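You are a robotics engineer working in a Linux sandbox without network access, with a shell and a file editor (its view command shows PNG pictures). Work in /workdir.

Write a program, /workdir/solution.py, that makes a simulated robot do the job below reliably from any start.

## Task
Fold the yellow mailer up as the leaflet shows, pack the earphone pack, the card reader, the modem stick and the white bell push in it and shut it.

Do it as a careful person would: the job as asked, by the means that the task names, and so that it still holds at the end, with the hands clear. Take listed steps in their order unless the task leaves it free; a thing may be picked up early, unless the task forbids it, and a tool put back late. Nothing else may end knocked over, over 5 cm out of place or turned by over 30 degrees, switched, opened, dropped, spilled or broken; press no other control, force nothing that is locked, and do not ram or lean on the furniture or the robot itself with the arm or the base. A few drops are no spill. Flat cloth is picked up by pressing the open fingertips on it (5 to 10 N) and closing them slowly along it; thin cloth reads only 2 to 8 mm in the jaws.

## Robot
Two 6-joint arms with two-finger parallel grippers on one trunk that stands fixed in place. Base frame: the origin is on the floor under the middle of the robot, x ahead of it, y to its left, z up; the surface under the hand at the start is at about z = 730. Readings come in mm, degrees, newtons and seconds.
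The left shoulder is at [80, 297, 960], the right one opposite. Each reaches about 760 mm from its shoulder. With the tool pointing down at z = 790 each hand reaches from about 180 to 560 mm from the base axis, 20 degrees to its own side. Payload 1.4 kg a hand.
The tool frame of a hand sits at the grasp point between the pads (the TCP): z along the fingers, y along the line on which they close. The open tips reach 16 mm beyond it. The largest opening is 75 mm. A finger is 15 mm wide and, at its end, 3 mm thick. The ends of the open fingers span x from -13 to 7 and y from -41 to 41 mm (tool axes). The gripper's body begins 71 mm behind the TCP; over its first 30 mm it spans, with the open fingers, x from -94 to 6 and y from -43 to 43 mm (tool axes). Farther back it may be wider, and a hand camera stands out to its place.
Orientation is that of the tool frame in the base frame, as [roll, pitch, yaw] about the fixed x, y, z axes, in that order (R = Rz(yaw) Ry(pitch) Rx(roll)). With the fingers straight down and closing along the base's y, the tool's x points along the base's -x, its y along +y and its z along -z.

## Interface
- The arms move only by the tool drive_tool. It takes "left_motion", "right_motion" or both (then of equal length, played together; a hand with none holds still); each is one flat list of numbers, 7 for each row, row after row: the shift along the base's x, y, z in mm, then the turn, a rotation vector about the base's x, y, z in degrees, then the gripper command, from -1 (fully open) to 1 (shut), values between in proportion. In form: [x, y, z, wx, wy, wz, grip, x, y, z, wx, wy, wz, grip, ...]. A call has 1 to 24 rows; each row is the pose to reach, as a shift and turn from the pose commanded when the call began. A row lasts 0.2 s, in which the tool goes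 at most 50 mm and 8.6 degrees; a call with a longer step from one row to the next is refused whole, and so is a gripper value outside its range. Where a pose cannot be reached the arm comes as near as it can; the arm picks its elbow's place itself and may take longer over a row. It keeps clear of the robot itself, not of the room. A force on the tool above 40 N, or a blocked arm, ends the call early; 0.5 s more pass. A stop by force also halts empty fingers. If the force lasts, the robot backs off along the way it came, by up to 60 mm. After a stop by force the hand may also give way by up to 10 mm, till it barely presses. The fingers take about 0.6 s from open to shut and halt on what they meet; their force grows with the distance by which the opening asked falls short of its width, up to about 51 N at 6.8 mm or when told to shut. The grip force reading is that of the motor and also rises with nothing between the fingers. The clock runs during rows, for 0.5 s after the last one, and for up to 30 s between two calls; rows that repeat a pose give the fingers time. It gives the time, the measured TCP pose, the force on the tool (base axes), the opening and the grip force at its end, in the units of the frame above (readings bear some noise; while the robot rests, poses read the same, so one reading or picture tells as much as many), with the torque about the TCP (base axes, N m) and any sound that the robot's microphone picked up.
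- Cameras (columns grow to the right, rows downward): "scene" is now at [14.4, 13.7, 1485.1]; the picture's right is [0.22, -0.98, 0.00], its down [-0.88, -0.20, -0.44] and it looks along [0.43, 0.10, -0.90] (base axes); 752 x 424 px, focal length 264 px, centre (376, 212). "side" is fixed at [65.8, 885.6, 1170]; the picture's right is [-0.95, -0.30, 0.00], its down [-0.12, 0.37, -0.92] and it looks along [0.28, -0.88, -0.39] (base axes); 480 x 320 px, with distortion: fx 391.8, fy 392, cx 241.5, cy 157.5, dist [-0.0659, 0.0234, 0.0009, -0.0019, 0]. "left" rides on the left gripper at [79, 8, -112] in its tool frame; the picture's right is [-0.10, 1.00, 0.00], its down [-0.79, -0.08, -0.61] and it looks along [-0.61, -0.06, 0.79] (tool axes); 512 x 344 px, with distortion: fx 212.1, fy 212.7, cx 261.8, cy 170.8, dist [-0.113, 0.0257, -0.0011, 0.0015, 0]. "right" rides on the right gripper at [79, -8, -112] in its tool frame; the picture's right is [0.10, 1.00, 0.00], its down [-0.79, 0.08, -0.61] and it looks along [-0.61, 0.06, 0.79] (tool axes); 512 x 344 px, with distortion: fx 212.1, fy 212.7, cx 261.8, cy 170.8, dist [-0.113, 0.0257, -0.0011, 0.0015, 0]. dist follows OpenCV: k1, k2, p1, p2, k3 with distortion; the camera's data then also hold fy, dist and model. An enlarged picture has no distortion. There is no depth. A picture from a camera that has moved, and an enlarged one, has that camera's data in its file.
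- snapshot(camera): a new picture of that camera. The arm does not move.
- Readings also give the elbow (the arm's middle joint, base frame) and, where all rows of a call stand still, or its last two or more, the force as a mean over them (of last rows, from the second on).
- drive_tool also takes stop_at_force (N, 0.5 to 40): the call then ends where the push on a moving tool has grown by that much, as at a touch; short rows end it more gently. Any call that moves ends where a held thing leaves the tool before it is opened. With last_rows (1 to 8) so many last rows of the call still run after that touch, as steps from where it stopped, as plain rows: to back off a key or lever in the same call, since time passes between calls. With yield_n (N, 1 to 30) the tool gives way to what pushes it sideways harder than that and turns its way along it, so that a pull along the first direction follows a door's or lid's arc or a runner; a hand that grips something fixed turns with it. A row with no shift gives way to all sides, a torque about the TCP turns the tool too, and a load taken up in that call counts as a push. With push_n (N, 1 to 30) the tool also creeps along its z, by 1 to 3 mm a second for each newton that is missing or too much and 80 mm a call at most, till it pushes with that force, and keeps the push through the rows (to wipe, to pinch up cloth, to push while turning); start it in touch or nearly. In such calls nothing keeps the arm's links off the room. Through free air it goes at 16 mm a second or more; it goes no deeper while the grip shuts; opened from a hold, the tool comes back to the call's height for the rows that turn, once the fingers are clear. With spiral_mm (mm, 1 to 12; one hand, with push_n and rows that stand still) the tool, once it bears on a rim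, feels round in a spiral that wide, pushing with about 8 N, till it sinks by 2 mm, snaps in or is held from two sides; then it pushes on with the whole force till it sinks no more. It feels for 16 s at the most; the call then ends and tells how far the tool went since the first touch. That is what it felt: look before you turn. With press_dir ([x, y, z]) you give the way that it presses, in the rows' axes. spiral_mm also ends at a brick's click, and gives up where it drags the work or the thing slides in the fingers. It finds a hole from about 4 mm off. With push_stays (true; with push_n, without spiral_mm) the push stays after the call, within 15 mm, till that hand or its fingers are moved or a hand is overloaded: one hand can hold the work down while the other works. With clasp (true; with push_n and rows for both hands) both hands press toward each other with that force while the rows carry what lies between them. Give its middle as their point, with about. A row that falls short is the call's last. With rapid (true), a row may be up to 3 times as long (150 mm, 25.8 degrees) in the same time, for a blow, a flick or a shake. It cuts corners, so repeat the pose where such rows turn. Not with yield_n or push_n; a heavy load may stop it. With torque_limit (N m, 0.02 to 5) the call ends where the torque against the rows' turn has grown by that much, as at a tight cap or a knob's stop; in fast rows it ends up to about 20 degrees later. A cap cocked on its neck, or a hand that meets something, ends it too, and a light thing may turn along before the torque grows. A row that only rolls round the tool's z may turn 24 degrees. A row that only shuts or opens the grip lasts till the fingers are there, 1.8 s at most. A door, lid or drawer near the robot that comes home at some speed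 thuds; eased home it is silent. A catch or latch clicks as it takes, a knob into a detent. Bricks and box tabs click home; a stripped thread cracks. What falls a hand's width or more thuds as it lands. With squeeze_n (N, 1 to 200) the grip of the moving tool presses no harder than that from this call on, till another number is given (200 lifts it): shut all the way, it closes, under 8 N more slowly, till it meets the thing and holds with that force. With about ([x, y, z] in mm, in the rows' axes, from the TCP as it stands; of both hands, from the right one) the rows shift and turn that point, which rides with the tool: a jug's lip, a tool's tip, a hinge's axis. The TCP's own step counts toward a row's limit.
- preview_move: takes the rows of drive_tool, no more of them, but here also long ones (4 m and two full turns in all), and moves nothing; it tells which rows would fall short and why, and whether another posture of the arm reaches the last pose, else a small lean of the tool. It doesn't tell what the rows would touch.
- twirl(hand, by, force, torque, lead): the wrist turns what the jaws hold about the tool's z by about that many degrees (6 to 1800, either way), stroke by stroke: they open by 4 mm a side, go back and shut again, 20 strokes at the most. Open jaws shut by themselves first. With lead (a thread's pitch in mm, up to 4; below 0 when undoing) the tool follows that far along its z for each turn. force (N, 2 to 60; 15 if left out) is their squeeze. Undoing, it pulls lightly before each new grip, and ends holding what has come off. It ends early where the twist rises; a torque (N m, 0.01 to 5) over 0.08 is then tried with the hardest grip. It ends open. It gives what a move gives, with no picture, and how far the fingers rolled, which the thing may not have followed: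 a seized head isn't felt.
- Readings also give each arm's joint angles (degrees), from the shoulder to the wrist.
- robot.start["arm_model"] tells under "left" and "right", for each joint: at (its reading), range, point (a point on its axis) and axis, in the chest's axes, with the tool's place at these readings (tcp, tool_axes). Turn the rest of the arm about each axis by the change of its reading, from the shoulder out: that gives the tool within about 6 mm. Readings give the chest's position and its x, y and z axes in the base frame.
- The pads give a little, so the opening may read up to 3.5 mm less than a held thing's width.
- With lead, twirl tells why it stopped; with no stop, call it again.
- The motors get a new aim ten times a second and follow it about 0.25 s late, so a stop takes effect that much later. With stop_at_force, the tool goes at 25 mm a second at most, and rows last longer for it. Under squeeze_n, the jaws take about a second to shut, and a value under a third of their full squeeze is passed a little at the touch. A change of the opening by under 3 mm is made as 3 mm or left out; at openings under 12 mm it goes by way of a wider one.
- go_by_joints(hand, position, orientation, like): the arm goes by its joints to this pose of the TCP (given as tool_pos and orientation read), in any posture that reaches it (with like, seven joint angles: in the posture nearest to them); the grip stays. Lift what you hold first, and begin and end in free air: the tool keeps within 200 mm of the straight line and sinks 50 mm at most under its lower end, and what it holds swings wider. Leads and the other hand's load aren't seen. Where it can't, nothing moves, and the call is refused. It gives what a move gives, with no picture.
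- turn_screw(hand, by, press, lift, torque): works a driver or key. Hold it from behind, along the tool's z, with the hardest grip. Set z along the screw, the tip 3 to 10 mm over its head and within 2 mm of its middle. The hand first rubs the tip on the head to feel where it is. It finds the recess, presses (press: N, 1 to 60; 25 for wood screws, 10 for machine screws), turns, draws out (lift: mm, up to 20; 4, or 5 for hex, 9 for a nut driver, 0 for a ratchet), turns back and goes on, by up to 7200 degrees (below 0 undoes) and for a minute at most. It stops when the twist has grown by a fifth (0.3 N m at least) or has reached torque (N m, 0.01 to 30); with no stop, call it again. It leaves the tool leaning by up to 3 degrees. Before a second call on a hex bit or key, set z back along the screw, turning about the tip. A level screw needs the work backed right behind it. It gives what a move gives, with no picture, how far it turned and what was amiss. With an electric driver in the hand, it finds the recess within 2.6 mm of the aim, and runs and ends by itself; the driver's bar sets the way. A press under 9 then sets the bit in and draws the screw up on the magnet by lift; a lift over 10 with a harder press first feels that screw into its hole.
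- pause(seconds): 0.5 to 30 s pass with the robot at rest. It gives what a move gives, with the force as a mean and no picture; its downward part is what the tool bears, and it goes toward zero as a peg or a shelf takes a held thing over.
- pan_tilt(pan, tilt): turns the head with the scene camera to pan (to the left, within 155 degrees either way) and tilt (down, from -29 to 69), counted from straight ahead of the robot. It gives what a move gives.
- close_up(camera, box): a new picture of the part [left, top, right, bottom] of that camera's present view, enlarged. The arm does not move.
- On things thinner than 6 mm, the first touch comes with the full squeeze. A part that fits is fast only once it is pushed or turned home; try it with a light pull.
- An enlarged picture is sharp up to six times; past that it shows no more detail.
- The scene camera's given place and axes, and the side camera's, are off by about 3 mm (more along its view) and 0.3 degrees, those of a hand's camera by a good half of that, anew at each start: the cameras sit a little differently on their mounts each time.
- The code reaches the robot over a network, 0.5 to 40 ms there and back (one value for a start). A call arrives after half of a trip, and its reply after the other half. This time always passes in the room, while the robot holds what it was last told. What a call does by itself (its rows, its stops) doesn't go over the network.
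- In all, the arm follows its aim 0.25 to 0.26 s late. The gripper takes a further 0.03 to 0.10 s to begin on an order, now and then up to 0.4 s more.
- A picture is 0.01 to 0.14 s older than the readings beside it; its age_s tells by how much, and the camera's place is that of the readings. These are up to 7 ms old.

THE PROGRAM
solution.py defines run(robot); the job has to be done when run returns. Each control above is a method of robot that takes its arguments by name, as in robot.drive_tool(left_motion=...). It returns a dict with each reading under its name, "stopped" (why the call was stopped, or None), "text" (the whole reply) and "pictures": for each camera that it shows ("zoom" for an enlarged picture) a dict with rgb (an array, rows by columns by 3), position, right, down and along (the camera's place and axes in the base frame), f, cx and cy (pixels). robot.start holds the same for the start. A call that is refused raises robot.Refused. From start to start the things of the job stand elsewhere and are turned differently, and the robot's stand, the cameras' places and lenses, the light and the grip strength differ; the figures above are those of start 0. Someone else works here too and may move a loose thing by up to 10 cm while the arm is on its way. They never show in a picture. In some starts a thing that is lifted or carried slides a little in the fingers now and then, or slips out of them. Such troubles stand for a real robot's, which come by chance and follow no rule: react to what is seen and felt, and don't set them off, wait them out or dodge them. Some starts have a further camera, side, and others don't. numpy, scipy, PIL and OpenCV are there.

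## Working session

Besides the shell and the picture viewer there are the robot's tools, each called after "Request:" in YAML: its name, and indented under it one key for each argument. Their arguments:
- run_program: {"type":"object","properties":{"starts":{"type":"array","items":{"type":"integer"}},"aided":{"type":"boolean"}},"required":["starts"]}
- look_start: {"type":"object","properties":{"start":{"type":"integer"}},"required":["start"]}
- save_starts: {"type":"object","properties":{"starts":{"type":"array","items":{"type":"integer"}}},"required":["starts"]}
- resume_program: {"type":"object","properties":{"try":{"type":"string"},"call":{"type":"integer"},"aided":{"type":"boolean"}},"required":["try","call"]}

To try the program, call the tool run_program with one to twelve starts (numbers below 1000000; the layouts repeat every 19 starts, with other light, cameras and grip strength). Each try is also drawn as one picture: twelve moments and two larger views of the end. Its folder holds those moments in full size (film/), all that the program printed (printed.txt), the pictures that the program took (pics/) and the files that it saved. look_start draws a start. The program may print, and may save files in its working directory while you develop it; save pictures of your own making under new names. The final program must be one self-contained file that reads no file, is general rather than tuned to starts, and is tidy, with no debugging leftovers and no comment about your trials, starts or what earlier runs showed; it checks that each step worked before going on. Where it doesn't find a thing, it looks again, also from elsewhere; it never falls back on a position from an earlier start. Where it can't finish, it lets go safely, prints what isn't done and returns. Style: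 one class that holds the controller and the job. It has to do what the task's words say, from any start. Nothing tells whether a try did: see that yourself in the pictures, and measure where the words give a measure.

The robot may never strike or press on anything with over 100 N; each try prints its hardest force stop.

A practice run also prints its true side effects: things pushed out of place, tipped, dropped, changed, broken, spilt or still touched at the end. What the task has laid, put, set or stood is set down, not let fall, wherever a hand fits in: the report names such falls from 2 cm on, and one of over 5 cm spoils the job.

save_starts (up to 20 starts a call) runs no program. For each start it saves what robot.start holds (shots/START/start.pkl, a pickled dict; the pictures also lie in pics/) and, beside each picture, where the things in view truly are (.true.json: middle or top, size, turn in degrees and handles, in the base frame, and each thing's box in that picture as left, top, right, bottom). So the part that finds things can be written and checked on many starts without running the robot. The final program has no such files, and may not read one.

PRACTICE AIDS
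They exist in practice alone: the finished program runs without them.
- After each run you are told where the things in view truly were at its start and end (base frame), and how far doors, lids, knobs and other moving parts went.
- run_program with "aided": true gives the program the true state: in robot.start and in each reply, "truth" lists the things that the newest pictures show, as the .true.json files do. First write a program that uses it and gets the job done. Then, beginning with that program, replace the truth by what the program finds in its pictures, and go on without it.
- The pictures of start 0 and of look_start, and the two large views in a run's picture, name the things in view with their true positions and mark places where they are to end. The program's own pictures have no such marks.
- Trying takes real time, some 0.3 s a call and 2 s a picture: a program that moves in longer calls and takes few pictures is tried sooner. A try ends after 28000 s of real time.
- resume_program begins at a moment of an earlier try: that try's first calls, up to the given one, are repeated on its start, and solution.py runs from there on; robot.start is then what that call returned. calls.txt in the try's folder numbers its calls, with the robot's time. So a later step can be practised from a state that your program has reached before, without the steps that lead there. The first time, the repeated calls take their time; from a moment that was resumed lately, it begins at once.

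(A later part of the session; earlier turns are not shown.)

```bash
cd /workdir && cat src/3_hands.py src/4_walls.py
```

```text
    # ------------------------------------------------------------------ ways of handling card

    @staticmethod
    def raised(aim, height):
        return aim._replace(point=aim.point + height * Z, force=np.zeros(3))

    @staticmethod
    def backed_off(aim, distance):
        return aim._replace(point=aim.point - distance * aim.rotation[:, 2], force=np.zeros(3))

    @staticmethod
    def above(aim, distance):
        """Backed off along the fingers, but no nearer to the robot's own body."""
        way = np.maximum(-distance * aim.rotation[:, 2], [0, -np.inf, 0])
        return aim._replace(point=aim.point + way, force=np.zeros(3))

    def standing_on(self, aim):
        """The aim raised so that the lowest corner of the fingertips, not their middle, comes to its height."""
        return self.raised(aim, 6.5 * abs(aim.rotation[2, 0]) + (aim.opening / 2 + 3) * abs(aim.rotation[2, 1]))

    def settle(self, *hands, within=3, most=5):
        """Lean harder toward the aims until the fingertips have got there, as seen from above."""
        given = {hand: self.aims[hand].force for hand in hands}
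        for _ in range(4):
            misses = {hand: self.miss(hand) * [1, 1, 0] for hand in hands}
            if max(np.linalg.norm(miss) for miss in misses.values()) < within:
                break
            self.move({hand: self.aims[hand]._replace(
                force=np.clip(self.aims[hand].force + 0.25 * miss, given[hand] - most, given[hand] + most))
                for hand, miss in misses.items()}, speed=0.3)

    def press(self, aims, push):
        """Come down gently and press toward the table."""
        self.move({hand: [self.above(aim, 110), self.above(aim, 30), self.raised(aim, 10)]
                   for hand, aim in aims.items()}, speed=2)
        self.move({hand: self.raised(aim, -2) for hand, aim in aims.items()}, speed=0.2)
        self.move({hand: aim._replace(force=-push * Z) for hand, aim in aims.items()}, speed=0.6)

    def hold(self, hand, x, y, angles, opening=0):
        self.press({hand: self.standing_on(self.aim(hand, (x, y, CARD), angles, opening))}, 19)
        self.st(hand, 'hold')

    def braced(self, hand, path, holding):
        """Paths for both hands: one works, and the other pushes back from where it holds the mailer."""
        return {hand: path, OTHER[hand]: [holding._replace(force=holding.force - 0.75 * aim.force * [1, 1, 0]) for aim in path]}

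    def let_go(self, *hands):
        aims = {hand: self.aims[hand] for hand in hands}
        self.move({hand: [aim._replace(force=aim.force * part) for part in (0.5, 0.2)]
                   + [self.raised(aim, 6), self.above(aim, 30), self.above(aim, 110)] for hand, aim in aims.items()})

    def shut_on_card(self, hand, aim):
        self.move({hand: aim._replace(opening=0)}, wait=4)
        if self.now[hand + '_opening'] < 1:
            raise Unfinished('the fingers closed beside the card')

    def pinch(self, hand, aim):
        """Come along a wall from its free edge and take it by its faces."""
        aim = aim._replace(opening=36)
        self.move({hand: [self.above(aim, 130), self.backed_off(aim, 55)]}, speed=2)
        self.move({hand: aim})
        self.shut_on_card(hand, aim)

    def unpinch(self, hand):
        aim = self.raised(self.aims[hand], 0)
        self.move({hand: aim}, speed=0.5)
        self.move({hand: aim._replace(opening=30)}, wait=2)
        self.move({hand: [self.backed_off(self.aims[hand], 50), self.above(self.aims[hand], 100)]})

    def crease(self, hand, fold, keys, push, opening=0, finger=0):
        """Fold a flap right over with a fingertip, keep it there until the crease has set, and let it come back.

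        keys: rows of the fold's angle, the fingertip's distance from the crease and the hand's three angles.
        """
        keys = np.array(keys, float)

        def aim(angle, lead=(0, 0)):
            radius, *angles = (np.interp(angle, keys[:, 0], column) for column in keys.T[1:])
            point, along, inward = on_flap(fold, angle, radius)
            return self.aim(hand, point, angles, opening, finger, lead[0] * along + lead[1] * inward)

        first, last = keys[[0, -1], 0]
        self.move({hand: [self.above(aim(first), 110), self.above(aim(first), 40)]}, speed=2)
        self.move({hand: aim(first)})
        lead, asked, wanted, reached = np.array([0, push], float), first, first + 25, [-180] * 3
        for _ in range(16):
            self.move({hand: [aim(key, lead) for key in keys[:, 0] if asked < key < wanted] + [aim(wanted, lead)]}, speed=0.7)
            out, up = np.array([fold.outward, fold.up]) @ (self.tip(hand, finger) - fold.point)
            radius = np.hypot(out, up)
            angle = (np.degrees(np.arctan2(up, out) + CARD / 2 / radius) + 90) % 360 - 90
            if angle > last - 3 or angle < reached[-3] + 4:
                break
            reached.append(angle)
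            miss = np.array([np.interp(wanted, keys[:, 0], keys[:, 1]) - radius, radius * np.radians(wanted - angle)])
            lead, asked, wanted = np.clip(lead + 0.12 * miss, [-3, 0], [3, 2 * push + 2]), wanted, min(angle + 20, last + 2)
        self.st(hand, 'creased %.0f r%.0f %s' % (angle, radius, lead), finger)
        self.call('pause', seconds=6)
        self.move({hand: [aim(back) for back in np.linspace(angle, angle / 2 - 8, 6)]}, speed=0.8)
        self.move({hand: self.backed_off(self.aims[hand], 100)}, speed=1.5)

    def park(self, *hands):
        self.move({hand: self.parked(hand) for hand in hands}, speed=2)
        for hand in self.adrift.intersection(hands):
            self.rest_exactly(hand)

    def clear_hands(self):
        """Let go of the mailer wherever the hands are, and take them away."""
        for hand in sorted(HANDS, key=lambda hand: -self.true_tool(hand)[0][2]):
            aim = self.aims[hand]
            if self.now[hand + '_opening'] > 1:
                aim = aim._replace(opening=max(aim.opening, self.now[hand + '_opening'] + 6, 24))
            for path in ([self.raised(aim, 2)] * 3 + [self.above(aim, 45)], self.raised(self.above(aim, 70), 60)):
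                with contextlib.suppress(Unfinished):
                    self.move({hand: path}, squeeze_n=200)
        self.park(*HANDS)

    def until(self, done, step, what, tries=3):
        """Do a step, and do it again if the camera does not show that it has worked."""
        for _ in range(tries):
            if done():
                return
            try:
                step()
                self.park(*HANDS)
            except Unfinished as trouble:
                print(f'{what}: {trouble}')
                self.clear_hands()
            self.look()
        if not done():
            raise Unfinished(f'{what} did not work')

    # ------------------------------------------------------------------ the front and back walls and their ears

    def slide(self, pose):
        """Carry the flat blank over the table, with a fingertip in the notch at each side of its waist."""
        start = self.pose

        def spot(hand, part):
            x, y, yaw = start + part * (pose - start)
            return (rz(yaw) @ [135, 126 * SIDE[hand], 0] + [x, y, 1]) * [1, SIDE[hand], 1]

        def aim(hand, part, drag=0):
            way = unit(spot(hand, part + 0.1) - spot(hand, part))
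            yaw = max(SIDE[hand] * (start + part * (pose - start))[2] - 105, -112)
            tilt = 12 * unit(spot(hand, 1) - spot(hand, 0))[0]
            return self.aim(hand, spot(hand, part) + 2 * drag * way, (yaw, tilt, 5), force=drag * way - 4 * Z, pose=np.zeros(3))

        self.press({hand: aim(hand, 0) for hand in HANDS}, 4)
        self.st(LEFT, 'landed'); self.st(RIGHT, 'landed')
        self.adrift.update(HANDS)
        self.move({hand: [aim(hand, part, 5) for part in np.linspace(0, 1, 5)] for hand in HANDS}, speed=0.16, push_n=2)
        self.pose = pose
        self.st(LEFT, 'slid'); self.st(RIGHT, 'slid')
        self.settle(*HANDS, within=14)
        self.st(LEFT, 'settled'); self.st(RIGHT, 'settled')
        self.let_go(*HANDS)

    def lay_out_pose(self):
        """The nearest pose in which a hand gets at the blank's front edge. Where the table is short, it lies aslant."""
        def nearest(yaw):
            return 232 + 134 * cos(yaw) - 7 * sin(abs(yaw))

        def depth(yaw):
            return 297 * cos(yaw) + 72 * sin(abs(yaw))

        x, y, yaw = self.pose
        self.room = max(self.room, x + depth(yaw))
        if nearest(yaw) - 10 < x < 435 + abs(yaw) and abs(y) < 85:
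            return self.pose
        yaw = np.copysign(next((a for a in np.arange(abs(yaw), 50) if nearest(a) + depth(a) <= self.room), 50), yaw)
        return np.array([np.clip(x, nearest(yaw), 410 + abs(yaw)), np.clip(y, -60, 60), yaw])

    def swing_pose(self):
        return np.clip(self.room - 300, 302, WORK_POSE[0]), 0, 0

    def lay_out(self):
        self.until(lambda: self.lay_out_pose() is self.pose, lambda: self.slide(self.lay_out_pose()), 'laying out the blank', 6)

    def pry_front(self, hand, push):
        """Lift the front edge by the grip of a pad on it, so far that the back crease keeps it off the table."""
        def aim(angle, out=0, push=0, lift=0):
            point, along, inward = on_flap(base_fold(80), angle, 185.8 + out)
            return self.aim(hand, point, (-90, -4 - 0.7 * angle, 0), 65, -1, lift * inward - push * along)

        holding = self.aims[OTHER[hand]]
        self.move({hand: [self.raised(aim(0, -10), 100), self.raised(aim(0, 8), 12)]}, speed=2)
        self.move({hand: [aim(0, 8), aim(0, 8, 0, -3)]}, speed=0.3)
        self.st(hand, 'table', -1)
        self.move(self.braced(hand, [aim(0, 0, 6, -4)], holding), speed=0.3)
        for down in (8, 12, 16, 20):
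            self.move(self.braced(hand, [aim(0, 0, 6, -down)], holding), speed=0.3)
            self.st(hand, 'down %d' % down, -1)
            if self.tip(hand, -1)[2] < 0.3:
                break
        self.move(self.braced(hand, [aim(0, 0, push, -down)], holding), speed=0.35, wait=1)
        self.st(hand, 'pushed %d' % push, -1)
        for path, speed in (([aim(0, 0, push, -2), aim(1, 0, push), aim(5, 0, push, 1), aim(12, 0, push, 1.5)], 0.17),
                            ([aim(angle, 0, push, 1.5) for angle in (20, 27, 34)], 0.2)):
            self.move(self.braced(hand, path, holding), speed=speed)
            self.st(hand, 'lift', -1)
            if np.linalg.norm(self.tip(hand, -1) - base_fold(80).point) < 171.3:
                self.move(self.braced(hand, [self.raised(self.aims[hand], 30)], holding))
                raise Unfinished('the edge slipped off the finger')
        self.move(self.braced(hand, [aim(26, 0, 0.8 * push), aim(18, 0, 0.5 * push), aim(13, 0, 1), aim(11, 14)], holding),
                  speed=0.5)
        self.st(hand, 'off', -1)

    def on_front(self, hand, base, wall, push=0, y=45, pose=None, lean=20):
        """A pinch on the front wall, with the base swung up about the back crease and the wall at this angle to the table."""
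        hinge = on_flap(base_fold(y), base, 123, -CARD / 2)[0]
        point = on_flap(Fold(hinge, -X, Z), wall, 35, -CARD / 2)[0]
        return self.aim(hand, point, (-90, wall - 90, lean), force=-push * Z, pose=pose)

    def lift_front(self, hand, push):
        """Get a finger under the front edge, take the front wall by its faces and stand it up."""
        def hook(angle, tilt, depth, opening, push=0, out=0):
            point, along, inward = on_flap(base_fold(76), angle, 185.8 + out)
            aim = self.aim(hand, point, (-90, -tilt, 20), opening, -1, push * (cos(tilt) * X + sin(tilt) * Z))
            return self.backed_off(aim, -depth)._replace(force=aim.force)

        self.hold(OTHER[hand], 108, 25, (-90, 12, 35))
        if self.angles['back'] < 7:
            self.pry_front(hand, push)
        else:
            self.move({hand: [self.raised(hook(12, 20, 16, 45), 90), self.raised(hook(12, 20, 16, 45, out=14), 40)]}, speed=2)
        self.move({hand: [hook(12, 20, 16, 45, out=14), hook(5.5, 20, 16, 45, out=14), hook(5.5, 20, 16, 45),
                          hook(6.5, 20, 16, 45, 2.5)]}, speed=0.6)
        self.st(hand, 'hook', -1)
        self.move({hand: [hook(13, 32, 20, 36, 3), hook(20, 44, 25, 28, 3), hook(27, 54, 29, 20, 2.5)]}, speed=0.6)
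        self.st(hand, 'shelf', -1)
        self.shut_on_card(hand, self.on_front(hand, 26, 34, -2, 66))
        self.st(hand, 'pinched')
        self.angles.update(front=50, back=10)
        self.move({hand: [self.on_front(hand, base, wall, push, 66)
                          for base, wall, push in ((23, 52, 0), (16, 70, 2), (8, 84, 3), (0, 92, 4))]}, speed=0.7)
        self.st(hand, 'stood')
        self.let_go(OTHER[hand])
        self.park(OTHER[hand])

    def carry(self, hand, pose, y):
        """Take the mailer to another pose by the pinch on its front wall, which is lifted just off the table."""
        start, self.pose = self.pose, np.array(pose, float)
        lift = np.clip(self.tip(hand)[2] - 30, 4, 14)
        self.move({hand: [self.raised(self.on_front(hand, 0, 90, 0, y, start + part * (self.pose - start)), lift)
                          for part in np.linspace(0, 1, 5)]}, speed=0.7)
        self.settle(hand)
        self.move({hand: self.raised(self.aims[hand], -9)._replace(force=self.aims[hand].force)}, speed=0.2)
        self.st(hand, 'carried')

    def start_walls(self, hand, push):
        """Break in the front crease, and the back crease by swinging the base up against the held back wall."""
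        if self.angles['front'] < 35:
            self.lift_front(hand, push)
        else:
            self.pinch(hand, self.on_front(hand, 0, max(self.angles['front'], 62), 0, 66))
        self.carry(hand, self.swing_pose(), 66)
        self.hold(OTHER[hand], 108, 25, (-90, 12, 35))
        self.move({hand: [self.on_front(hand, base, 90, 0, 66) for base in (15, 30, 45, 60, 73, 85)]}, wait=8)
        self.st(hand, 'swung')
        self.angles.update(front=56, back=28)
        self.move({hand: [self.on_front(hand, base, 90, 0, 66) for base in (70, 55, 40, 28)]})
        self.st(hand, 'eased')
        self.let_go(OTHER[hand])
        self.park(OTHER[hand])
        self.move({hand: self.on_front(hand, 12, 90, 0, 66)}, speed=0.7)
        self.move({hand: self.on_front(hand, 0, 90, 1, 66)}, speed=0.2)
        self.carry(hand, WORK_POSE, 66)
        self.move({hand: [self.on_front(hand, 0, wall, 3, 66) for wall in (100, 110, 110, 110, 90, 62)]})
        self.unpinch(hand)

    def crease_back(self):
        """Push the back wall over by the root of a wing, where the finger is clear of the lid."""
        self.hold(RIGHT, 0, 195, (-90, 0, 35), FULL)
        first = min(self.angles['back'] - 11, 36)
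        self.angles['back'] = 78
        self.crease(LEFT, wall_fold(1, 104), [(first, 184, -90, 2, 45), (first + 2, 160, -90, 2, 45), (40, 156, -90, 4, 45),
                                              (90, 150, -90, 4, 40), (141, 135, -90, 5, 40)], 1.5, 55, 1)
        self.let_go(RIGHT)

    def crease_front(self):
        self.hold(RIGHT, 14, 62, (-90, -4, 35))
        first = min(self.angles['front'] - 25, 45)
        self.angles['front'] = 80
        self.crease(LEFT, wall_fold(-1, 50), [(first, 56, -90, -12, 20), (60, 50, -90, -12, 20), (142, 48, -90, -7, 20)], 5, 35, -1)
        self.let_go(RIGHT)

    def fold_ears(self, hand):
        self.hold(OTHER[hand], 0, 195, (-90, 0, 35), FULL)
        for wall, end, height, keys in (
                ('front', -1, 27, [(-25, 48, -90, 0, 50), (20, 52, -90, 0, 50), (60, 52, -90, 0, 45),
                                   (100, 46, -90, 0, 30), (156, 42, -90, 5, 15)]),
                ('back', 1, 40, [(-25, 45, -90, -10, 60), (40, 45, -90, -15, 55), (158, 42, -90, -20, 10)])):
            name = f'{hand} {wall} ear'
            if self.angles[name] < 80:
                self.angles[name] = 90
                self.crease(hand, ear_fold(end, self.angles[wall], height), keys, 1.5)
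        self.let_go(OTHER[hand])

    def raise_walls(self):
        def start():
            if self.angles['front'] < 35:
                self.lay_out()
            self.mark('slid')
            self.start_walls(LEFT if self.pose[2] < 0 else RIGHT, next(pushes) + abs(self.pose[2]) / 25)

        pushes = itertools.cycle((13.2, 14.7, 12))
        self.until(lambda: self.angles['front'] > 35 and self.angles['back'] > 17, start, 'starting the walls', 7)
        self.mark('started')
        self.until(lambda: self.angles['back'] > 65, self.crease_back, 'creasing the back wall')
        self.until(lambda: self.angles['front'] > 70, self.crease_front, 'creasing the front wall')

    def turn_in_ears(self):
        for hand in HANDS:
            self.until(lambda: min(self.angles[f'{hand} {wall} ear'] for wall in ('front', 'back')) >= 80,
                       lambda: self.fold_ears(hand), f'folding the {hand} ears')
```

```bash
cd /workdir && cat src/5_sides.py src/7_shut.py src/8_run.py
```

```text
    # ------------------------------------------------------------------ the double side walls

    def under_side(self, hand, angle, radius, opening=0, tilt=58):
        """The upper finger behind the whole side flap, which stands at this angle."""
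        part = np.clip((angle - 20) / 60, 0, 1)
        point = on_flap(SIDE_FOLD, angle, radius, 3)[0] + (8 + 7 * part) * X
        return self.aim(hand, point, (0, tilt, 28 + 7 * part), opening, -1)

    def rolling(self, hand, turn, inward=0):
        """One finger on the outer wall and one on the inner wall, which is rolled over by this angle."""
        top = min(turn, 90)
        upper = on_flap(Fold(np.array([15, 98.2 - 6.8 * sin(top), 64.8 + 6.8 * cos(top)]), Z, -Y), turn,
                        np.interp(turn, [45, 180], [42, 52]))[0]
        _, out, up = np.array([15, 100, min(48, upper[2])]) - upper
        force = (0, -3.5 * max(cos(turn), 0) - inward, -3 * sin(turn) - 2 * (turn > 100))
        return self.aim(hand, upper, (0, np.degrees(np.arctan2(-up, out)), 35), np.hypot(out, up), -1, force)

    def on_side(self, hand, opening=0, push=0, height=20):
        """The jaws astride the double wall."""
        return self.aim(hand, (23, 95.5, height), (0, 0, 42), opening, force=-push * Z)

    def on_top(self, hand, opening, push):
        """The same, so deep that the palm bears on the wall's top."""
        return self.on_side(hand, opening, push, 11)

    def check_clamp(self, hand):
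        if not 6 < self.now[hand + '_opening'] < 14:
            raise Unfinished(f'the {hand} side wall is not between the jaws')

    def lift_side(self, hand, lifting):
        """While the other hand lifts the mailer, slip a finger under the side flap, and stand the flap up."""
        holder = OTHER[hand]
        self.move({holder: [lifting(0), lifting(0.5), lifting(1)]}, speed=0.6)
        self.st(holder, 'lifted')
        beside = self.under_side(hand, 8, 155)
        self.move({hand: [self.raised(beside, 100), beside]}, speed=1.5)
        self.move({hand: self.under_side(hand, 11, 117)})
        self.move({hand: [self.under_side(hand, 15, 116), self.under_side(hand, 20, 114)],
                   holder: [lifting(0.5), lifting(0.12)]}, speed=0.6)
        self.move({holder: [lifting(0), lifting(0)._replace(force=-10 * Z)]}, speed=0.2)
        self.st(holder, 'down')
        self.pose = self.pose - self.miss(holder) * [1, 1, 0]
        path = [self.under_side(hand, *key) for key in ((40, 112, 10), (60, 110, 35, 60), (80, 111, 60, 64), (92, 112, 70, 64))]
        return path + [self.rolling(hand, turn) for turn in (30, 42, 54)]

    def start_side(self, hand, lifting):
        """Stand a side's outer wall up and begin to roll the rest over. Returns how far it is rolled."""
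        outer, top, inner = (self.angles[f'{hand} {part}'] for part in ('outer', 'top', 'inner'))
        if outer < 30:
            turn, path = 54, self.lift_side(hand, lifting)
        else:
            turn = np.clip(top + inner + 8, 54, 115)
            behind = self.aim(hand, on_flap(SIDE_FOLD, outer - 12, 48)[0] + 15 * X, (0, 60, 35), 70, 1)
            self.move({hand: [self.raised(self.backed_off(behind, 70), 70), self.backed_off(behind, 60)]}, speed=2)
            path = [behind, self.rolling(hand, 45, 5), self.rolling(hand, turn - 15, 5), self.rolling(hand, turn, 1)]
        self.angles.update({f'{hand} outer': 51, f'{hand} top': 40, f'{hand} inner': 60})
        for leg in (path[:3], path[3:]):
            self.move(self.braced(hand, leg, lifting(0)._replace(force=-12 * Z)), speed=0.65)
            self.st(hand, 'miss %.0f' % np.linalg.norm(self.miss(hand)), -1)
            if np.linalg.norm(self.miss(hand)) > 25:
                raise Unfinished(f'the {hand} side has caught on something')
        self.st(hand, 'b%d' % turn, -1)
        return turn

    def first_side(self, hand):
        """Roll one side over its ears and keep it clamped, so that it holds the front and back walls upright."""
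        helper = OTHER[hand]
        self.pinch(helper, self.on_front(helper, 0, self.angles['front'], lean=36))
        turn = self.start_side(hand, lambda part: self.raised(self.on_front(helper, 20 * part, 89 + 10 * part, lean=36), 10 * part))
        self.unpinch(helper)
        behind, upright = (self.aim(helper, on_flap(wall_fold(1, 104), angle, 130)[0], (-90, 4, 40), 55, 1)
                           for angle in (min(self.angles['back'] - 12, 58), 97))
        over = behind._replace(point=self.aims[helper].point + [0, 110 * SIDE[helper], 90])
        self.move({helper: [over, self.backed_off(behind, 110)]}, speed=2)
        self.move({helper: [behind, self.raised(between(behind, upright, 0.5), 8), upright]}, speed=0.8)
        self.st(helper, 'back', 1)
        self.move({hand: [self.rolling(hand, turn) for turn in np.linspace(turn, 170, 10)]}, speed=0.4)
        self.st(hand, 'b170', 1)
        self.move({hand: self.on_side(hand, push=5)}, wait=6, squeeze_n=14)
        away = between(behind, upright, 0.6)
        self.move({helper: [away, self.backed_off(away, 110), over]}, speed=1.5)
        self.st(hand, 'clamped')
        self.check_clamp(hand)
        self.pinch(helper, self.on_front(helper, 0, 83, 0, 66))
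        self.move({helper: self.on_front(helper, 0, 92, 8, 66)}, speed=0.4, wait=3)
        self.move({hand: self.on_side(hand)}, wait=6, squeeze_n=200)
        self.st(hand, 'squeezed')
        self.unpinch(helper)

    def second_side(self, hand):
        """Roll the other side over while the first one serves as the handle."""
        holder = OTHER[hand]
        self.pose = self.pose - self.miss(holder) * [0.3, 1, 0]
        x, _, height = self.tip(holder)
        turn = self.start_side(hand, lambda part: self.aim(holder, (x, 95.5, height + 22 * part), (0, 4 * part, 42)))
        holding = self.aims[holder]._replace(force=-12 * Z)
        self.move(self.braced(hand, [self.rolling(hand, turn) for turn in np.linspace(turn, 180, 11)], holding), speed=0.5)
        self.st(hand, 'b180', -1)
        self.move({hand: self.aim(hand, (15, 95, 13), (0, 0, 35), force=-4 * Z), holder: holding._replace(force=-3 * Z)}, wait=5)
        self.st(hand, 'squeezed')
        self.check_clamp(hand)

    def seat(self, hands, clicks):
        """Work the jaws shut and open while the palm presses on each wall's top, until so many tabs have clicked home.

        Shutting brings the tabs over their slots, but they go down only once the jaws no longer clamp the wall.
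        """
        for (push, squeeze), hand in itertools.product(((12, 24), (13, 20), (13, 32), (14, 24)), hands):
            wanted = min(clicks, self.clicks + TABS)
            if self.clicks >= wanted:
                break
            self.move({hand: [self.on_side(hand, 0, 0, 22), self.on_side(hand, 16.5, 0, 18)]}, wait=3, squeeze_n=squeeze)
            self.move({hand: [self.on_top(hand, 16.5, 3), self.on_top(hand, 0, 1)]}, speed=0.3, wait=6)
            for _ in range(3):
                self.move({hand: self.on_top(hand, 0, push)}, speed=0.4, wait=9)
                self.st(hand, 'shut %.1f' % self.now[hand + '_opening'])
                self.move({hand: self.on_top(hand, 16.5, push)}, wait=4)
                if self.clicks >= wanted:
                    break
            self.move({hand: [self.on_top(hand, 16.5, 3), self.on_top(hand, 0, 3)]}, speed=0.4, wait=6)
            self.st(hand, 'seat %d' % push)
        self.move({hand: self.on_top(hand, 16.5, 3) for hand in HANDS}, speed=0.4, wait=4, squeeze_n=200)
        for hand in hands:
            self.move({hand: self.on_top(hand, 16.5, 14)}, speed=0.3, wait=2)
            self.move({hand: self.on_top(hand, 16.5, 3)}, speed=0.5)
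            self.st(hand, 'home')

    def side_stands(self, hand):
        return self.angles[f'{hand} outer'] > 80 and self.angles[f'{hand} top'] + self.angles[f'{hand} inner'] > 160

    def roll_sides(self):
        first = max(HANDS, key=lambda hand: (self.side_stands(hand), self.angles[f'{hand} outer'] < 30))
        loose = [hand for hand in (first, OTHER[first]) if not self.side_stands(hand)]
        clicks = self.clicks + TABS * len(loose)
        if first in loose:
            self.first_side(first)
        else:
            self.pinch(first, self.on_side(first))
        self.mark('first')
        self.second_side(OTHER[first])
        self.mark('second')
        self.seat(loose, clicks)
        self.angles.update({f'{hand} {part}': 90 for hand in HANDS for part in ('outer', 'top', 'inner')}, front=90, back=90)
        for hand in sorted(HANDS, key=lambda hand: hand not in loose):
            wide = self.aim(hand, (20, 75, 22), (0, 0, 42), FULL)
            self.move({hand: [self.on_side(hand, 30, 0, 16), wide]}, speed=0.5, wait=2)
            self.move({hand: [self.backed_off(self.raised(wide, 45), 25), self.aim(hand, (0, 120, 120), (0, 0, 30), FULL)]})

    def place_box(self, pose):
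        """Carry the box to a pose unless it stands near enough."""
        def move_box():
            hand = LEFT if self.pose[1] > 0 else RIGHT
            self.pinch(hand, self.on_front(hand, 0, self.angles['front'], 0, 22))
            self.carry(hand, pose, 22)
            self.unpinch(hand)

        self.until(lambda: np.all(np.abs(self.pose - pose) < (16, 30, 7)), move_box, 'placing the box')

    def raise_sides(self):
        def step():
            self.place_box(WORK_POSE)
            self.roll_sides()

        self.until(lambda: all(map(self.side_stands, HANDS)), step, 'rolling the side walls', 4)

    # ------------------------------------------------------------------ the lid

    def hold_box(self, hand):
        holding = self.aim(hand, (-61.5, 45, 39), (-90, 0, 42))
        self.pinch(hand, holding)
        self.move({hand: holding._replace(force=-12 * Z)}, speed=0.5)

    def fold_wing(self, hand):
        """Fold a wing in. The lid leans forward under the push, and the crease with it."""
        self.hold_box(OTHER[hand])
        self.angles[f'{hand} wing'] = 96
        self.crease(hand, wing_fold(max(self.angles['lid'] + 2, 8), 54),
                    [(-35, 44, -90, 0, 60), (45, 44, -90, 0, 60), (90, 37, -75, 0, 60), (125, 36, -58, 0, 60), (179, 40, -35, 0, 65)], 4)
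        self.unpinch(OTHER[hand])

    def fold_flap(self):
        """Bend the tuck flap over in a pinch as far as the wrist goes, and on from there with the upper finger."""
        def pinched(angle, push):
            return self.aim(LEFT, on_flap(fold, angle, 35, -CARD / 2)[0], (-90, -lid - angle, 35), force=(push / 6, 0, -push))

        def pushed(angle, opening, push):
            tilt = np.interp(angle, [100, 130], [-82, -65])
            return self.aim(LEFT, on_flap(fold, angle, 36)[0], (-90, tilt, 35), opening, 1, (push / 8, 0, -push))

        lid, flap = self.angles['lid'], self.angles['flap']
        fold = flap_fold(lid, 22)
        self.hold_box(RIGHT)
        self.pinch(LEFT, pinched(flap, 0))
        self.angles['flap'] = 68
        self.move({LEFT: [pinched(angle, 4 + angle / 20) for angle in np.linspace(flap, 82 - lid, 4)]}, speed=0.6)
        self.st(LEFT, 'bent')
        for key in [(90, 0, 9), (100, 13, 8), (112, 20, 7.5)] + [(120, 26, push) for push in np.arange(7, 13, 0.6)]:
            self.move({LEFT: pushed(*key)}, speed=0.5, wait=2)
            self.st(LEFT, 'over %.1f' % key[2], 1)
            if self.tip(LEFT, 1)[2] < 173:
                break
        self.call('pause', seconds=5)
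        if self.tip(LEFT, 1)[2] > 150:
            path = [pushed(angle, 34, push) for angle, push in ((115, 6), (95, 3), (75, 0), (55, 0))]
        else:
            path = [self.aim(LEFT, (-35, 45, height), (-90, -65, 35), 26) for height in (self.tip(LEFT)[2], 190)]
        self.move({LEFT: path}, speed=0.6)
        self.move({LEFT: [self.backed_off(self.aims[LEFT], 45), self.aim(LEFT, (-20, 120, 240), (-90, 0, 40), FULL)]})
        self.unpinch(RIGHT)

    def astride(self, lid, flap, down, force=(0, 0, 0), play=0):
        """The jaws over the flap's crease: one fingertip on the flap, the other this far down the lid."""
        far, near = on_flap(lid_fold(45), lid, 119 - down)[0], on_flap(flap_fold(lid, 45), flap, 42)[0]
        ahead, _, up = far - near
        middle = (near + far) / 2 + 5.6 * np.cross(unit(far - near), Y)
        return self.aim(LEFT, middle, (-90, np.degrees(np.arctan2(-up, ahead)), 60), np.hypot(ahead, up) + play, force=force)

    def on_lid(self, lid, tilt, lean, opening, push):
        aim = self.standing_on(self.aim(LEFT, on_flap(lid_fold(45), lid, 87)[0], (-90, tilt, lean)))
        return aim._replace(opening=opening, shift=opening / 2, force=-push * Z)

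    def lower_lid(self, lid, flap):
        """Squeeze the flap under and bring the lid down until the flap is behind the front wall."""
        aim = self.astride(lid, flap, 25, play=20)
        self.move({LEFT: self.raised(self.backed_off(aim, 70), 40)}, speed=2)
        self.move({LEFT: [self.backed_off(aim, 30), aim]})
        for key in ((lid, flap + 5, 25, (0, 0, -3)), (lid + 3, 95, 28, (-0.5, 0, -5)), (lid + 6, 115, 32, (-1.4, 0, -5)),
                    (25, 115, 32, (0, 0, -5)), (42, 115, 32, (1, 0, -4.5)), (56, 116, 32, (1, 0, -4)), (67, 116, 32, (1, 0, -4))):
            if key[0] >= lid:
                self.move({LEFT: self.astride(*key)}, speed=0.5, wait=2)
                self.st(LEFT, 'roll%d' % key[0])

    def tuck(self):
        lid, flap = self.angles['lid'], self.angles['flap']
        self.angles.update(lid=90, flap=90)
        if lid < 72:
            self.lower_lid(lid, flap)
        else:
            self.move({LEFT: [self.above(self.on_lid(70, -18, 52, 54, 0), distance) for distance in (110, 20)]}, speed=2)
        for key in ((74, -18, 52, 54, 3.5), (82, 0, 45, 58, 5), (90, 10, 40, 58, 8), (90, 10, 40, 58, 14)):
            self.move({LEFT: self.on_lid(*key)}, speed=0.4, wait=2)
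        self.st(LEFT, 'shut', 1)
        self.let_go(LEFT)

    def shut(self):
        self.place_box(SHUTTING_POSE)
        for hand in HANDS:
            self.until(lambda: self.angles[f'{hand} wing'] > 87, lambda: self.fold_wing(hand), f'folding the {hand} wing', 4)
        self.mark('wings')
        self.until(lambda: self.angles['flap'] > 58, self.fold_flap, 'folding the tuck flap')
        self.mark('flap')
        self.until(lambda: self.angles['lid'] > 84, self.tuck, 'tucking in the lid')

    # ------------------------------------------------------------------ the job

    def prepare(self):
        self.adrift.update(HANDS)
        self.park(*HANDS)
        self.survey()
        self.calibrate()
        self.park(*HANDS)

    def steps(self):
        return [('finding the mailer', self.prepare), ('making room', self.clear_table),
                ('the front and back walls', self.raise_walls), ('the ears', self.turn_in_ears),
                ('the side walls', self.raise_sides), ('packing', self.pack), ('shutting the lid', self.shut)]

    def run(self):
        steps = self.steps()
        try:
            while steps:
                steps[0][1]()
                del steps[0]
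        except Unfinished as trouble:
            with contextlib.suppress(Unfinished):
                self.clear_hands()
            print(f'Stopped: {trouble}. Not done: {", ".join(name for name, _ in steps)}.')
        else:
            print('The mailer is folded, packed and shut.')


def run(robot):
    MailerJob(robot).run()
```

```bash
cd /workdir && cat src/6_pack.py; cat final.sh mk.sh ed.py
```

```text
    # ------------------------------------------------------------------ finding the four things

    def plan_view(self, name, around=None):
        """A camera's view from above: which cells are hidden, and which show bare table, the mailer or a thing's colour."""
        picture = self.enlarged(corners_of(around._replace(yaw=0, size=(260, 400, 0)))) if around else self.trued(name)
        seen, camera = self.from_above(picture, 'smooth', *PLAN, PLAN_HEIGHT) + 4, picture['position']
        far = np.hypot(PLAN[0][:, None] - camera[0], PLAN[1] - camera[1]) > 200 + camera[2] - TABLE
        hidden = np.uint8(far | np.isnan(seen[..., 0]))
        if name == 'scene':
            cv2.fillConvexPoly(hidden, on_plan(camera, OWN_BODY), 1, shift=4)
            for hand in HANDS:
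                at, turn, points, _ = chain(hand, self.read_joints(hand))
                parts = [np.vstack([end + LINK @ turn.T for end in points[i:i + 2]]) for i in (1, 2, 3)] + [at + GRIPPER @ turn.T]
                for part in parts:
                    cv2.fillConvexPoly(hidden, on_plan(camera, part), 1, shift=4)
        seen[hidden > 0] = np.nan
        red, green, blue = np.moveaxis(seen, 2, 0)
        red, green, blue = colours = np.moveaxis(seen / np.median(seen[(blue > 1.06 * red) & (green > 45)], 0), 2, 0)
        table = (np.abs(red / blue - 1) < 0.15) & (green > 0.55) & (green < 1.6)
        lit, share = (cv2.GaussianBlur(np.float32(np.where(table, layer, 0)), (0, 0), 10) + 0.01 for layer in (green, 1))
        red, green, blue = colours * share / lit
        bright = np.moveaxis(seen, 2, 0) > 250
        mailer = (blue < np.where(bright[1], 0.7, 0.55) * green) & (red < 2.1 * green) & (green > 0.45)
        return {'camera': camera, 'hidden': cv2.dilate(hidden, np.ones((3, 3))) > 0, 'mailer': mailer,
                'bare': (green > 0.68) & (green < 1.3) & (red > 0.8 * blue) & (red < 1.25 * blue),
                'pale': np.nan_to_num(np.clip((red - 1) / 0.35, 0, 1)) * (blue > 0.7 * green),
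                'earphone pack': (red < 0.82 * green) & (blue > 0.55 * green) & (green > 0.25),
                'card reader': red > np.where(blue > 0.7 * green, 1.7, 2.1) * green,
                'modem stick': np.maximum(red, green) < 0.57,
                'white bell push': (green > np.where(bright[0] & bright[1], 1.12, 1.28)) & ((blue > 1.1) | bright[2])}

    @staticmethod
    def spot(plan, name, least=0.5):
        """The patch of a thing's colour that has its outline, lying flat or on its side; None if there is none."""
        size, half, found = THINGS[name].size, 32, []
        closed = cv2.morphologyEx(plan[name].astype(np.uint8), cv2.MORPH_CLOSE, np.ones((5, 5)))
        cv2.drawContours(closed, cv2.findContours(closed, cv2.RETR_EXTERNAL, cv2.CHAIN_APPROX_SIMPLE)[0], -1, 1, -1)
        for outline in cv2.findContours(cv2.morphologyEx(closed, cv2.MORPH_OPEN, np.ones((3, 3))), cv2.RETR_LIST, cv2.CHAIN_APPROX_NONE)[0]:
            hull = cv2.convexHull(outline)
            if not 0.35 < cv2.contourArea(hull) * CELL ** 2 / size[0] / size[1] < 2.2 or plan['hidden'][outline[..., 1], outline[..., 0]].any():
                continue
            middle = np.clip((hull.min(0) + hull.max(0))[0] // 2, half + 8, np.array(closed.shape[::-1]) - half - 9)
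            window = tuple(slice(at - half - 8, at + half + 9) for at in middle[::-1])
            patch = cv2.fillConvexPoly(np.zeros_like(closed), hull, 1)[window]
            around = cv2.dilate(patch, np.ones((27, 27))) > cv2.dilate(patch, np.ones((7, 7)))
            alone = np.mean((plan['bare'] | plan['mailer'])[window][around & ~plan['hidden'][window]])
            seen = np.float32(np.maximum(1 - 0.7 * cv2.distanceTransform(1 - patch, cv2.DIST_L2, 5), 1.3 * plan['pale'][window] - 1))
            x, y = PLAN[0][middle[1]], PLAN[1][middle[0]]
            for yaw, (lying, odds) in itertools.product(range(0, 180, 3), ((size, 1), ((size[0], size[2], size[1]), 0.85))):
                corners = corners_of(Sighting(0, x, y, yaw, lying))
                lit = corners[1::2] if name == 'white bell push' else corners
                shape = np.zeros((2 * half + 1,) * 2, np.float32)
                cv2.fillConvexPoly(shape, on_plan(plan['camera'], lit) - np.int32(16 * (middle - half)), 1, shift=4)
                template = 2 * shape - cv2.dilate(shape, np.ones((9, 9)))
                _, match, _, (column, row) = cv2.minMaxLoc(cv2.matchTemplate(seen, template, cv2.TM_CCORR))
                score = odds * np.sqrt(alone) * match / np.abs(template).sum()
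                found.append(Sighting(score, x + (row - 8) * CELL, y + (column - 8) * CELL, yaw, lying))
        return max((thing for thing in found if thing.score > least), default=None)

    def sightings(self, plan):
        """The things that a view shows. What lies within a better sighting is only a mark on that thing."""
        seen = {name: thing for name in THINGS if (thing := self.spot(plan, name))}
        return {name: thing for name, thing in seen.items()
                if not any(other.score > thing.score + 0.1 and np.hypot(other.x - thing.x, other.y - thing.y) < 34 for other in seen.values())}

    def find(self, name):
        """Look for a thing where it was last, then all over the table from the head and, place after place, from the hands.

        Only a thing that was put into the box may be out of sight.
        """
        last = self.things.get(name)
        for lookout in (None, ((300, 430, 150), (-90, 0, -20)), ((540, 400, 170), (-90, 0, -20)), ((310, 230, 170), (-60, 0, 0))):
            if lookout:
                self.move({hand: self.aim(hand, *lookout, FULL, pose=np.zeros(3)) for hand in HANDS}, speed=2, wait=1)
            for view in [('scene', last)] * bool(last and not lookout) + [('scene',), (LEFT,), (RIGHT,)]:
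                seen = self.sightings(self.plan_view(*view))
                self.things.update(seen)
                if name in seen:
                    if lookout:
                        self.park(*HANDS)
                    return seen[name]
        self.park(*HANDS)
        if name not in self.laid_in:
            raise Unfinished(f'the {name} was not found')
        return last

    # ------------------------------------------------------------------ moving and packing them

    def in_box(self, thing):
        """A thing's corners in the mailer's frame."""
        return (corners_of(thing) - [self.pose[0], self.pose[1], TABLE]) @ rz(self.pose[2])

    def boxed(self, thing):
        return self.side_stands(LEFT) and np.all(np.abs(self.in_box(thing).mean(0)[:2]) < (60, 90))

    def obstacles(self, name):
        """Points on the mailer, on the other things, on the robot's front and where the leaflet may stand."""
        points = [corners_of(thing._replace(size=thing.size * np.array([part, 1, 1])))
                  for other, thing in self.things.items() if other != name for part in (1, 0.35)]
        for panel, (turn, shift) in panel_frames(self.pose, self.angles).items():
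            edge = rim(PANELS[panel].outline, 12)[:, :2]
            points.append(np.vstack([edge, (edge + edge.mean(0)) / 2]) @ turn[:, :2].T + shift)
        for y in range(-440, 441, 20):
            points.append([(170, y, 800), (170, y, 840), (170, y, 880)]
                          + [(self.room + 25 + height / 5, y, TABLE + height) for height in range(10, 250, 30)])
        points = np.vstack(points)
        return points[points[:, 2] > TABLE + 2 * CARD]

    def grip_on(self, hand, thing, angles, opening):
        point = thing.x, thing.y * SIDE[hand], 3 + CARD * self.boxed(thing)
        return self.standing_on(self.aim(hand, point, angles, opening, pose=np.zeros(3)))

    def reaches(self, hand, aim):
        tip = np.array([-1, aim.shift, 16])
        joints = inverse(hand, aim.point, aim.rotation, tip, JOINT_HOME)
        at, turn = chain(hand, joints)[:2]
        spare = np.minimum(joints - JOINT_LOW, JOINT_HIGH - joints).min()
        if np.linalg.norm(at + turn @ tip - aim.point) + np.linalg.norm(rotvec(turn @ aim.rotation.T)) > 1 or spare < 2:
            return False
        error, (place, rotation) = arm_errors(hand, joints) @ self.arm[hand], self.ordered[hand]
        row = [*(at - error[:3] - 4 * X - place), *rotvec(rot(-error[3:]) @ turn @ rotation.T), 1 - 2 * aim.opening / FULL]
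        return 'fall short' not in self.call('preview_move', **{hand + '_motion': [float(value) for value in row]})['text']

    def best_grip(self, hand, name):
        """The hand's angles and opening for a grip across a thing that is in reach and clear of all else."""
        thing, points, grips = self.things[name], self.obstacles(name), []
        for turn, skew, tilt, lean, play in itertools.product((0, 180), (0, 20, -20), (0, 14, -14), (12, 0, 27, -12, -24, 42), (30, 12)):
            angles = (SIDE[hand] * thing.yaw + turn + skew + 175) % 360 - 175, tilt, lean
            opening = min(THINGS[name].size[1] + play + 0.4 * abs(skew), FULL)
            cramped = max(0, 15 - clearance(self.grip_on(hand, thing, angles, opening), points))
            awkward = abs(angles[0] + 45) / 100 + abs(skew) / 9 + abs(tilt) / 4 + abs(lean - THINGS[name].lean) / 13
            grips.append((cramped + awkward - play / 8, angles, opening))
        for _, angles, opening in sorted(grips):
            aim = self.grip_on(hand, thing, angles, opening)
            if angles[0] < 125 and self.reaches(hand, aim) and self.reaches(hand, self.backed_off(aim, 70)):
                return angles, opening
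        raise Unfinished(f'the {name} is out of reach')

    def beside_mailer(self, hand, yaw, opening):
        return self.aim(hand, (370, 330, 130), (yaw, 0, 10), opening, pose=np.zeros(3))

    def holds_thing(self, hand):
        return self.aims[hand].opening == 0 and self.now[hand + '_opening'] > 10

    def come_over(self, hand, name):
        """Come over a thing and see from there where it is now. Returns the hand's angles and opening for the grip."""
        yaw = 0
        for _ in range(4):
            planned, (angles, opening) = self.things[name], self.best_grip(hand, name)
            over = self.backed_off(self.grip_on(hand, planned, angles, opening), 70)
            self.move({hand: [self.beside_mailer(hand, (yaw + angles[0]) / 2, opening), self.backed_off(over, 45)]}, speed=2)
            self.move({hand: over}, wait=1)
            thing = planned if self.boxed(planned) else self.spot(self.plan_view(hand), name, 0.35)
            self.note('seen', name, planned, thing, angles, opening)
            if not thing:
                break
            self.things[name], turn = thing, (thing.yaw - planned.yaw + 90) % 180 - 90
            yaw = angles[0] + SIDE[hand] * turn
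            if np.hypot(thing.x - planned.x, thing.y - planned.y) < 22 and abs(turn) < 20:
                return (yaw, *angles[1:]), opening
        raise Unfinished(f'the {name} is not under the hand')

    def take(self, hand, name):
        angles, opening = self.come_over(hand, name)
        thing = self.things[name]
        wide, shut = (self.grip_on(hand, thing, angles, width) for width in (opening, thing.size[1]))
        self.move({hand: self.backed_off(wide, thing.size[2] + 12)})
        self.settle(hand, within=2)
        force = self.aims[hand].force
        self.move({hand: wide._replace(force=force)}, speed=0.4)
        self.move({hand: shut._replace(opening=0, force=force)}, wait=7, squeeze_n=12)
        self.st(hand, 'gripped')
        if not self.holds_thing(hand):
            raise Unfinished(f'the fingers closed beside the {name}')
        return angles

    def set_down(self, hand, way, over, down):
        """Lift the held thing, carry it over its place, lower it until it lies there and let go."""
        self.carrying, width = True, self.now[hand + '_opening']
        for path, speed in (([self.backed_off(self.aims[hand], max(100 - self.tip(hand)[2], 5))], 1),
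                            ([way, over], 1.5), ([self.backed_off(down, 26)], 0.8)):
            self.move({hand: [aim._replace(opening=0) for aim in path]}, speed=speed)
            if self.now[hand + '_opening'] < width - 4:
                self.carrying = False
                raise Unfinished('it has slipped in the fingers')
        self.settle(hand, within=2)
        self.move({hand: down._replace(opening=0, force=self.aims[hand].force - Z)}, speed=0.3, wait=1)
        self.st(hand, 'put', -1)
        self.carrying = False
        width = self.now[hand + '_opening']
        free = self.aims[hand]._replace(opening=width + 10, shift=np.sign(down.shift) * (width / 2 + 3))
        self.move({hand: free}, wait=4)
        self.move({hand: [self.backed_off(free, 25)._replace(force=free.force), over._replace(opening=free.opening)]}, squeeze_n=200)
        self.move({hand: way._replace(opening=FULL)}, speed=2)

    def transfer(self, name, pose, place, tilt):
        """Pick a thing up and set it down crosswise, with the foot of its near side at a place in the frame of a pose."""
        hand = LEFT if self.things[name].y > 0 else RIGHT
        yaw, _, lean = self.take(hand, name)
        taken, way = self.aims[hand], self.beside_mailer(hand, (yaw - 90) / 2, 0)
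        point = np.multiply(place, [1, SIDE[hand], 1]) + np.clip(self.tip(hand)[2], 3, 9) * Z
        lean = np.clip(lean, THINGS[name].lean - 3, THINGS[name].lean + 6) if point[1] > -30 else THINGS[name].lean
        down = self.aim(hand, point, (-90, tilt, lean), self.now[hand + '_opening'], -1, pose=pose)
        try:
            self.set_down(hand, way, self.backed_off(down, 108), down)
        except Unfinished:
            for _ in range(2):
                if self.holds_thing(hand):
                    with contextlib.suppress(Unfinished):
                        self.set_down(hand, way, self.backed_off(taken, 100), taken)
            raise
        x, y, _ = down.point + rz(pose[2]) @ X * self.things[name].size[1] / 2
        self.things[name] = self.things[name]._replace(x=x, y=y, yaw=pose[2] + 90)

    def clear_table(self):
        """Set aside the things that lie where the blank or the hands will have to go."""
        def off_zone(x, y):
            return -cv2.pointPolygonTest(zone, (float(x), float(y)), True)

        def set_aside():
            thing, bare = self.things[name], cv2.blur(np.float32(self.plan_view('scene')['bare']), (50, 40))
            spots = [(np.hypot(x - thing.x, y - thing.y) + 1500 * (1 - bare[np.searchsorted(PLAN[0], x), np.searchsorted(PLAN[1], y)])
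                      + sum(10 * max(0, 125 - np.hypot(x - other.x, y - other.y)) for other in self.things.values() if other != thing), x, y)
                     for x in range(300, 561, 20) for y in np.sign(thing.y) * np.arange(240, 461, 20) if off_zone(x, y) > 68]
            if not spots:
                raise Unfinished('there is no free place on the table')
            self.transfer(name, (*min(spots)[1:], 0), (-thing.size[1] / 2, 0, 0), 0)

        edge = blank_rim(20)[:, :2]
        swept = [edge @ rz(yaw)[:2, :2].T + (x, y) for x, y, yaw in (self.pose, self.lay_out_pose(), self.swing_pose())]
        zone = cv2.convexHull(np.float32(np.vstack(swept + [WORK_POSE[:2] + [(x, y) for x in (-50, 100) for y in (-280, 280)]])))
        for name in THINGS:
            self.find(name)
        for name in sorted(THINGS, key=lambda name: -abs(self.things[name].y)):
            self.until(lambda: off_zone(*self.find(name)[1:3]) > 45, set_aside, f'setting the {name} aside', 4)

    def pack_thing(self, name):
        def step():
            self.place_box(SHUTTING_POSE)
            self.transfer(name, self.pose, (*thing.place, CARD), thing.tilt - max(self.angles['lid'], 4))
            self.laid_in.add(name)

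        def packed():
            if not self.boxed(self.find(name)):
                self.laid_in.discard(name)
            self.note('packed', name)
            return name in self.laid_in

        thing = THINGS[name]
        try:
            self.until(packed, step, f'packing the {name}', 5)
        except Unfinished:
            if not self.boxed(self.find(name)):
                raise
            self.laid_in.add(name)

    def push_inward(self, name):
        """Slip a finger down between a thing and the side wall, and push the thing away from the wall."""
        def aim(height, opening, inward=0, push=0):
            return self.aim(hand, (np.clip(x + 4, 2, 30), 95.5 - inward, height), (0, 0, 38), opening, force=(0, push, -1))

        x, y, _ = self.in_box(self.things[name]).mean(0)
        hand = LEFT if y > 0 else RIGHT
        self.pinch(hand, aim(36, 0))
        self.move({hand: [aim(36, 16, -5, 1), aim(11, 16, -5, 1)]}, speed=0.3, wait=2)
        self.st(hand, 'beside', -1)
        self.move({hand: [aim(12, 22, 7), aim(12, 30, 10)]}, speed=0.15, wait=3)
        self.st(hand, 'nudged', -1)
        self.move({hand: [aim(14, 22, 2), aim(45, 22), aim(110, 30)]}, speed=0.7)

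    def pack(self):
        """Pack the things one by one, and see at the end that each is still in and leaves room for the lid's wings."""
        def clear_of_wings():
            x, y, _ = self.in_box(self.find(name)).T
            return np.all((np.abs(y) < 76) | (x > 10))

        for name in 2 * list(THINGS):
            self.pack_thing(name)
        for name in THINGS:
            with contextlib.suppress(Unfinished):
                self.until(clear_of_wings, lambda: self.push_inward(name), f'moving the {name} off the wall')
#!/bin/bash
# builds the clean solution.py
cd /workdir; cat src/*.py | grep -vE '^\s*self\.(st|note|mark)\(' > solution.py; python3 -c "import solution"; wc -l solution.py
#!/bin/bash
# mk.sh EXPERIMENT [RUN MARK]
cd /workdir; cat src/*.py dev/h.py dev/$1.py > solution.py
if [ -n "$2" ]; then python3 - $2 $3 $4 <<'P'
import sys,glob,pickle,base64
d=glob.glob('/workdir/runs/'+sys.argv[1]+'*')[0];m=pickle.load(open(d+'/log.pkl','rb'))['marks'][sys.argv[2]]
if len(sys.argv)>3:m['n']=int(sys.argv[3]);m['loose']=1
open('/workdir/solution.py','a').write('RESUME=%r\n'%base64.b64encode(pickle.dumps(m)));print(d.split('/')[-1],m['n'])
P
fi
python3 -c "import solution"
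def sub(f,a,b,n=1):
    import glob;f=glob.glob('/workdir/src/'+f+'*')[0];s=open(f).read();assert s.count(a)>=1,(f,a);open(f,'w').write(s.replace(a,b) if n==0 else s.replace(a,b,n))
def cut(f,a,b,new):
    import glob;f=glob.glob('/workdir/src/'+f+'*')[0];s=open(f).read();i=s.index(a);j=s.index(b,i) if b else len(s);open(f,'w').write(s[:i]+new+s[j:])
```

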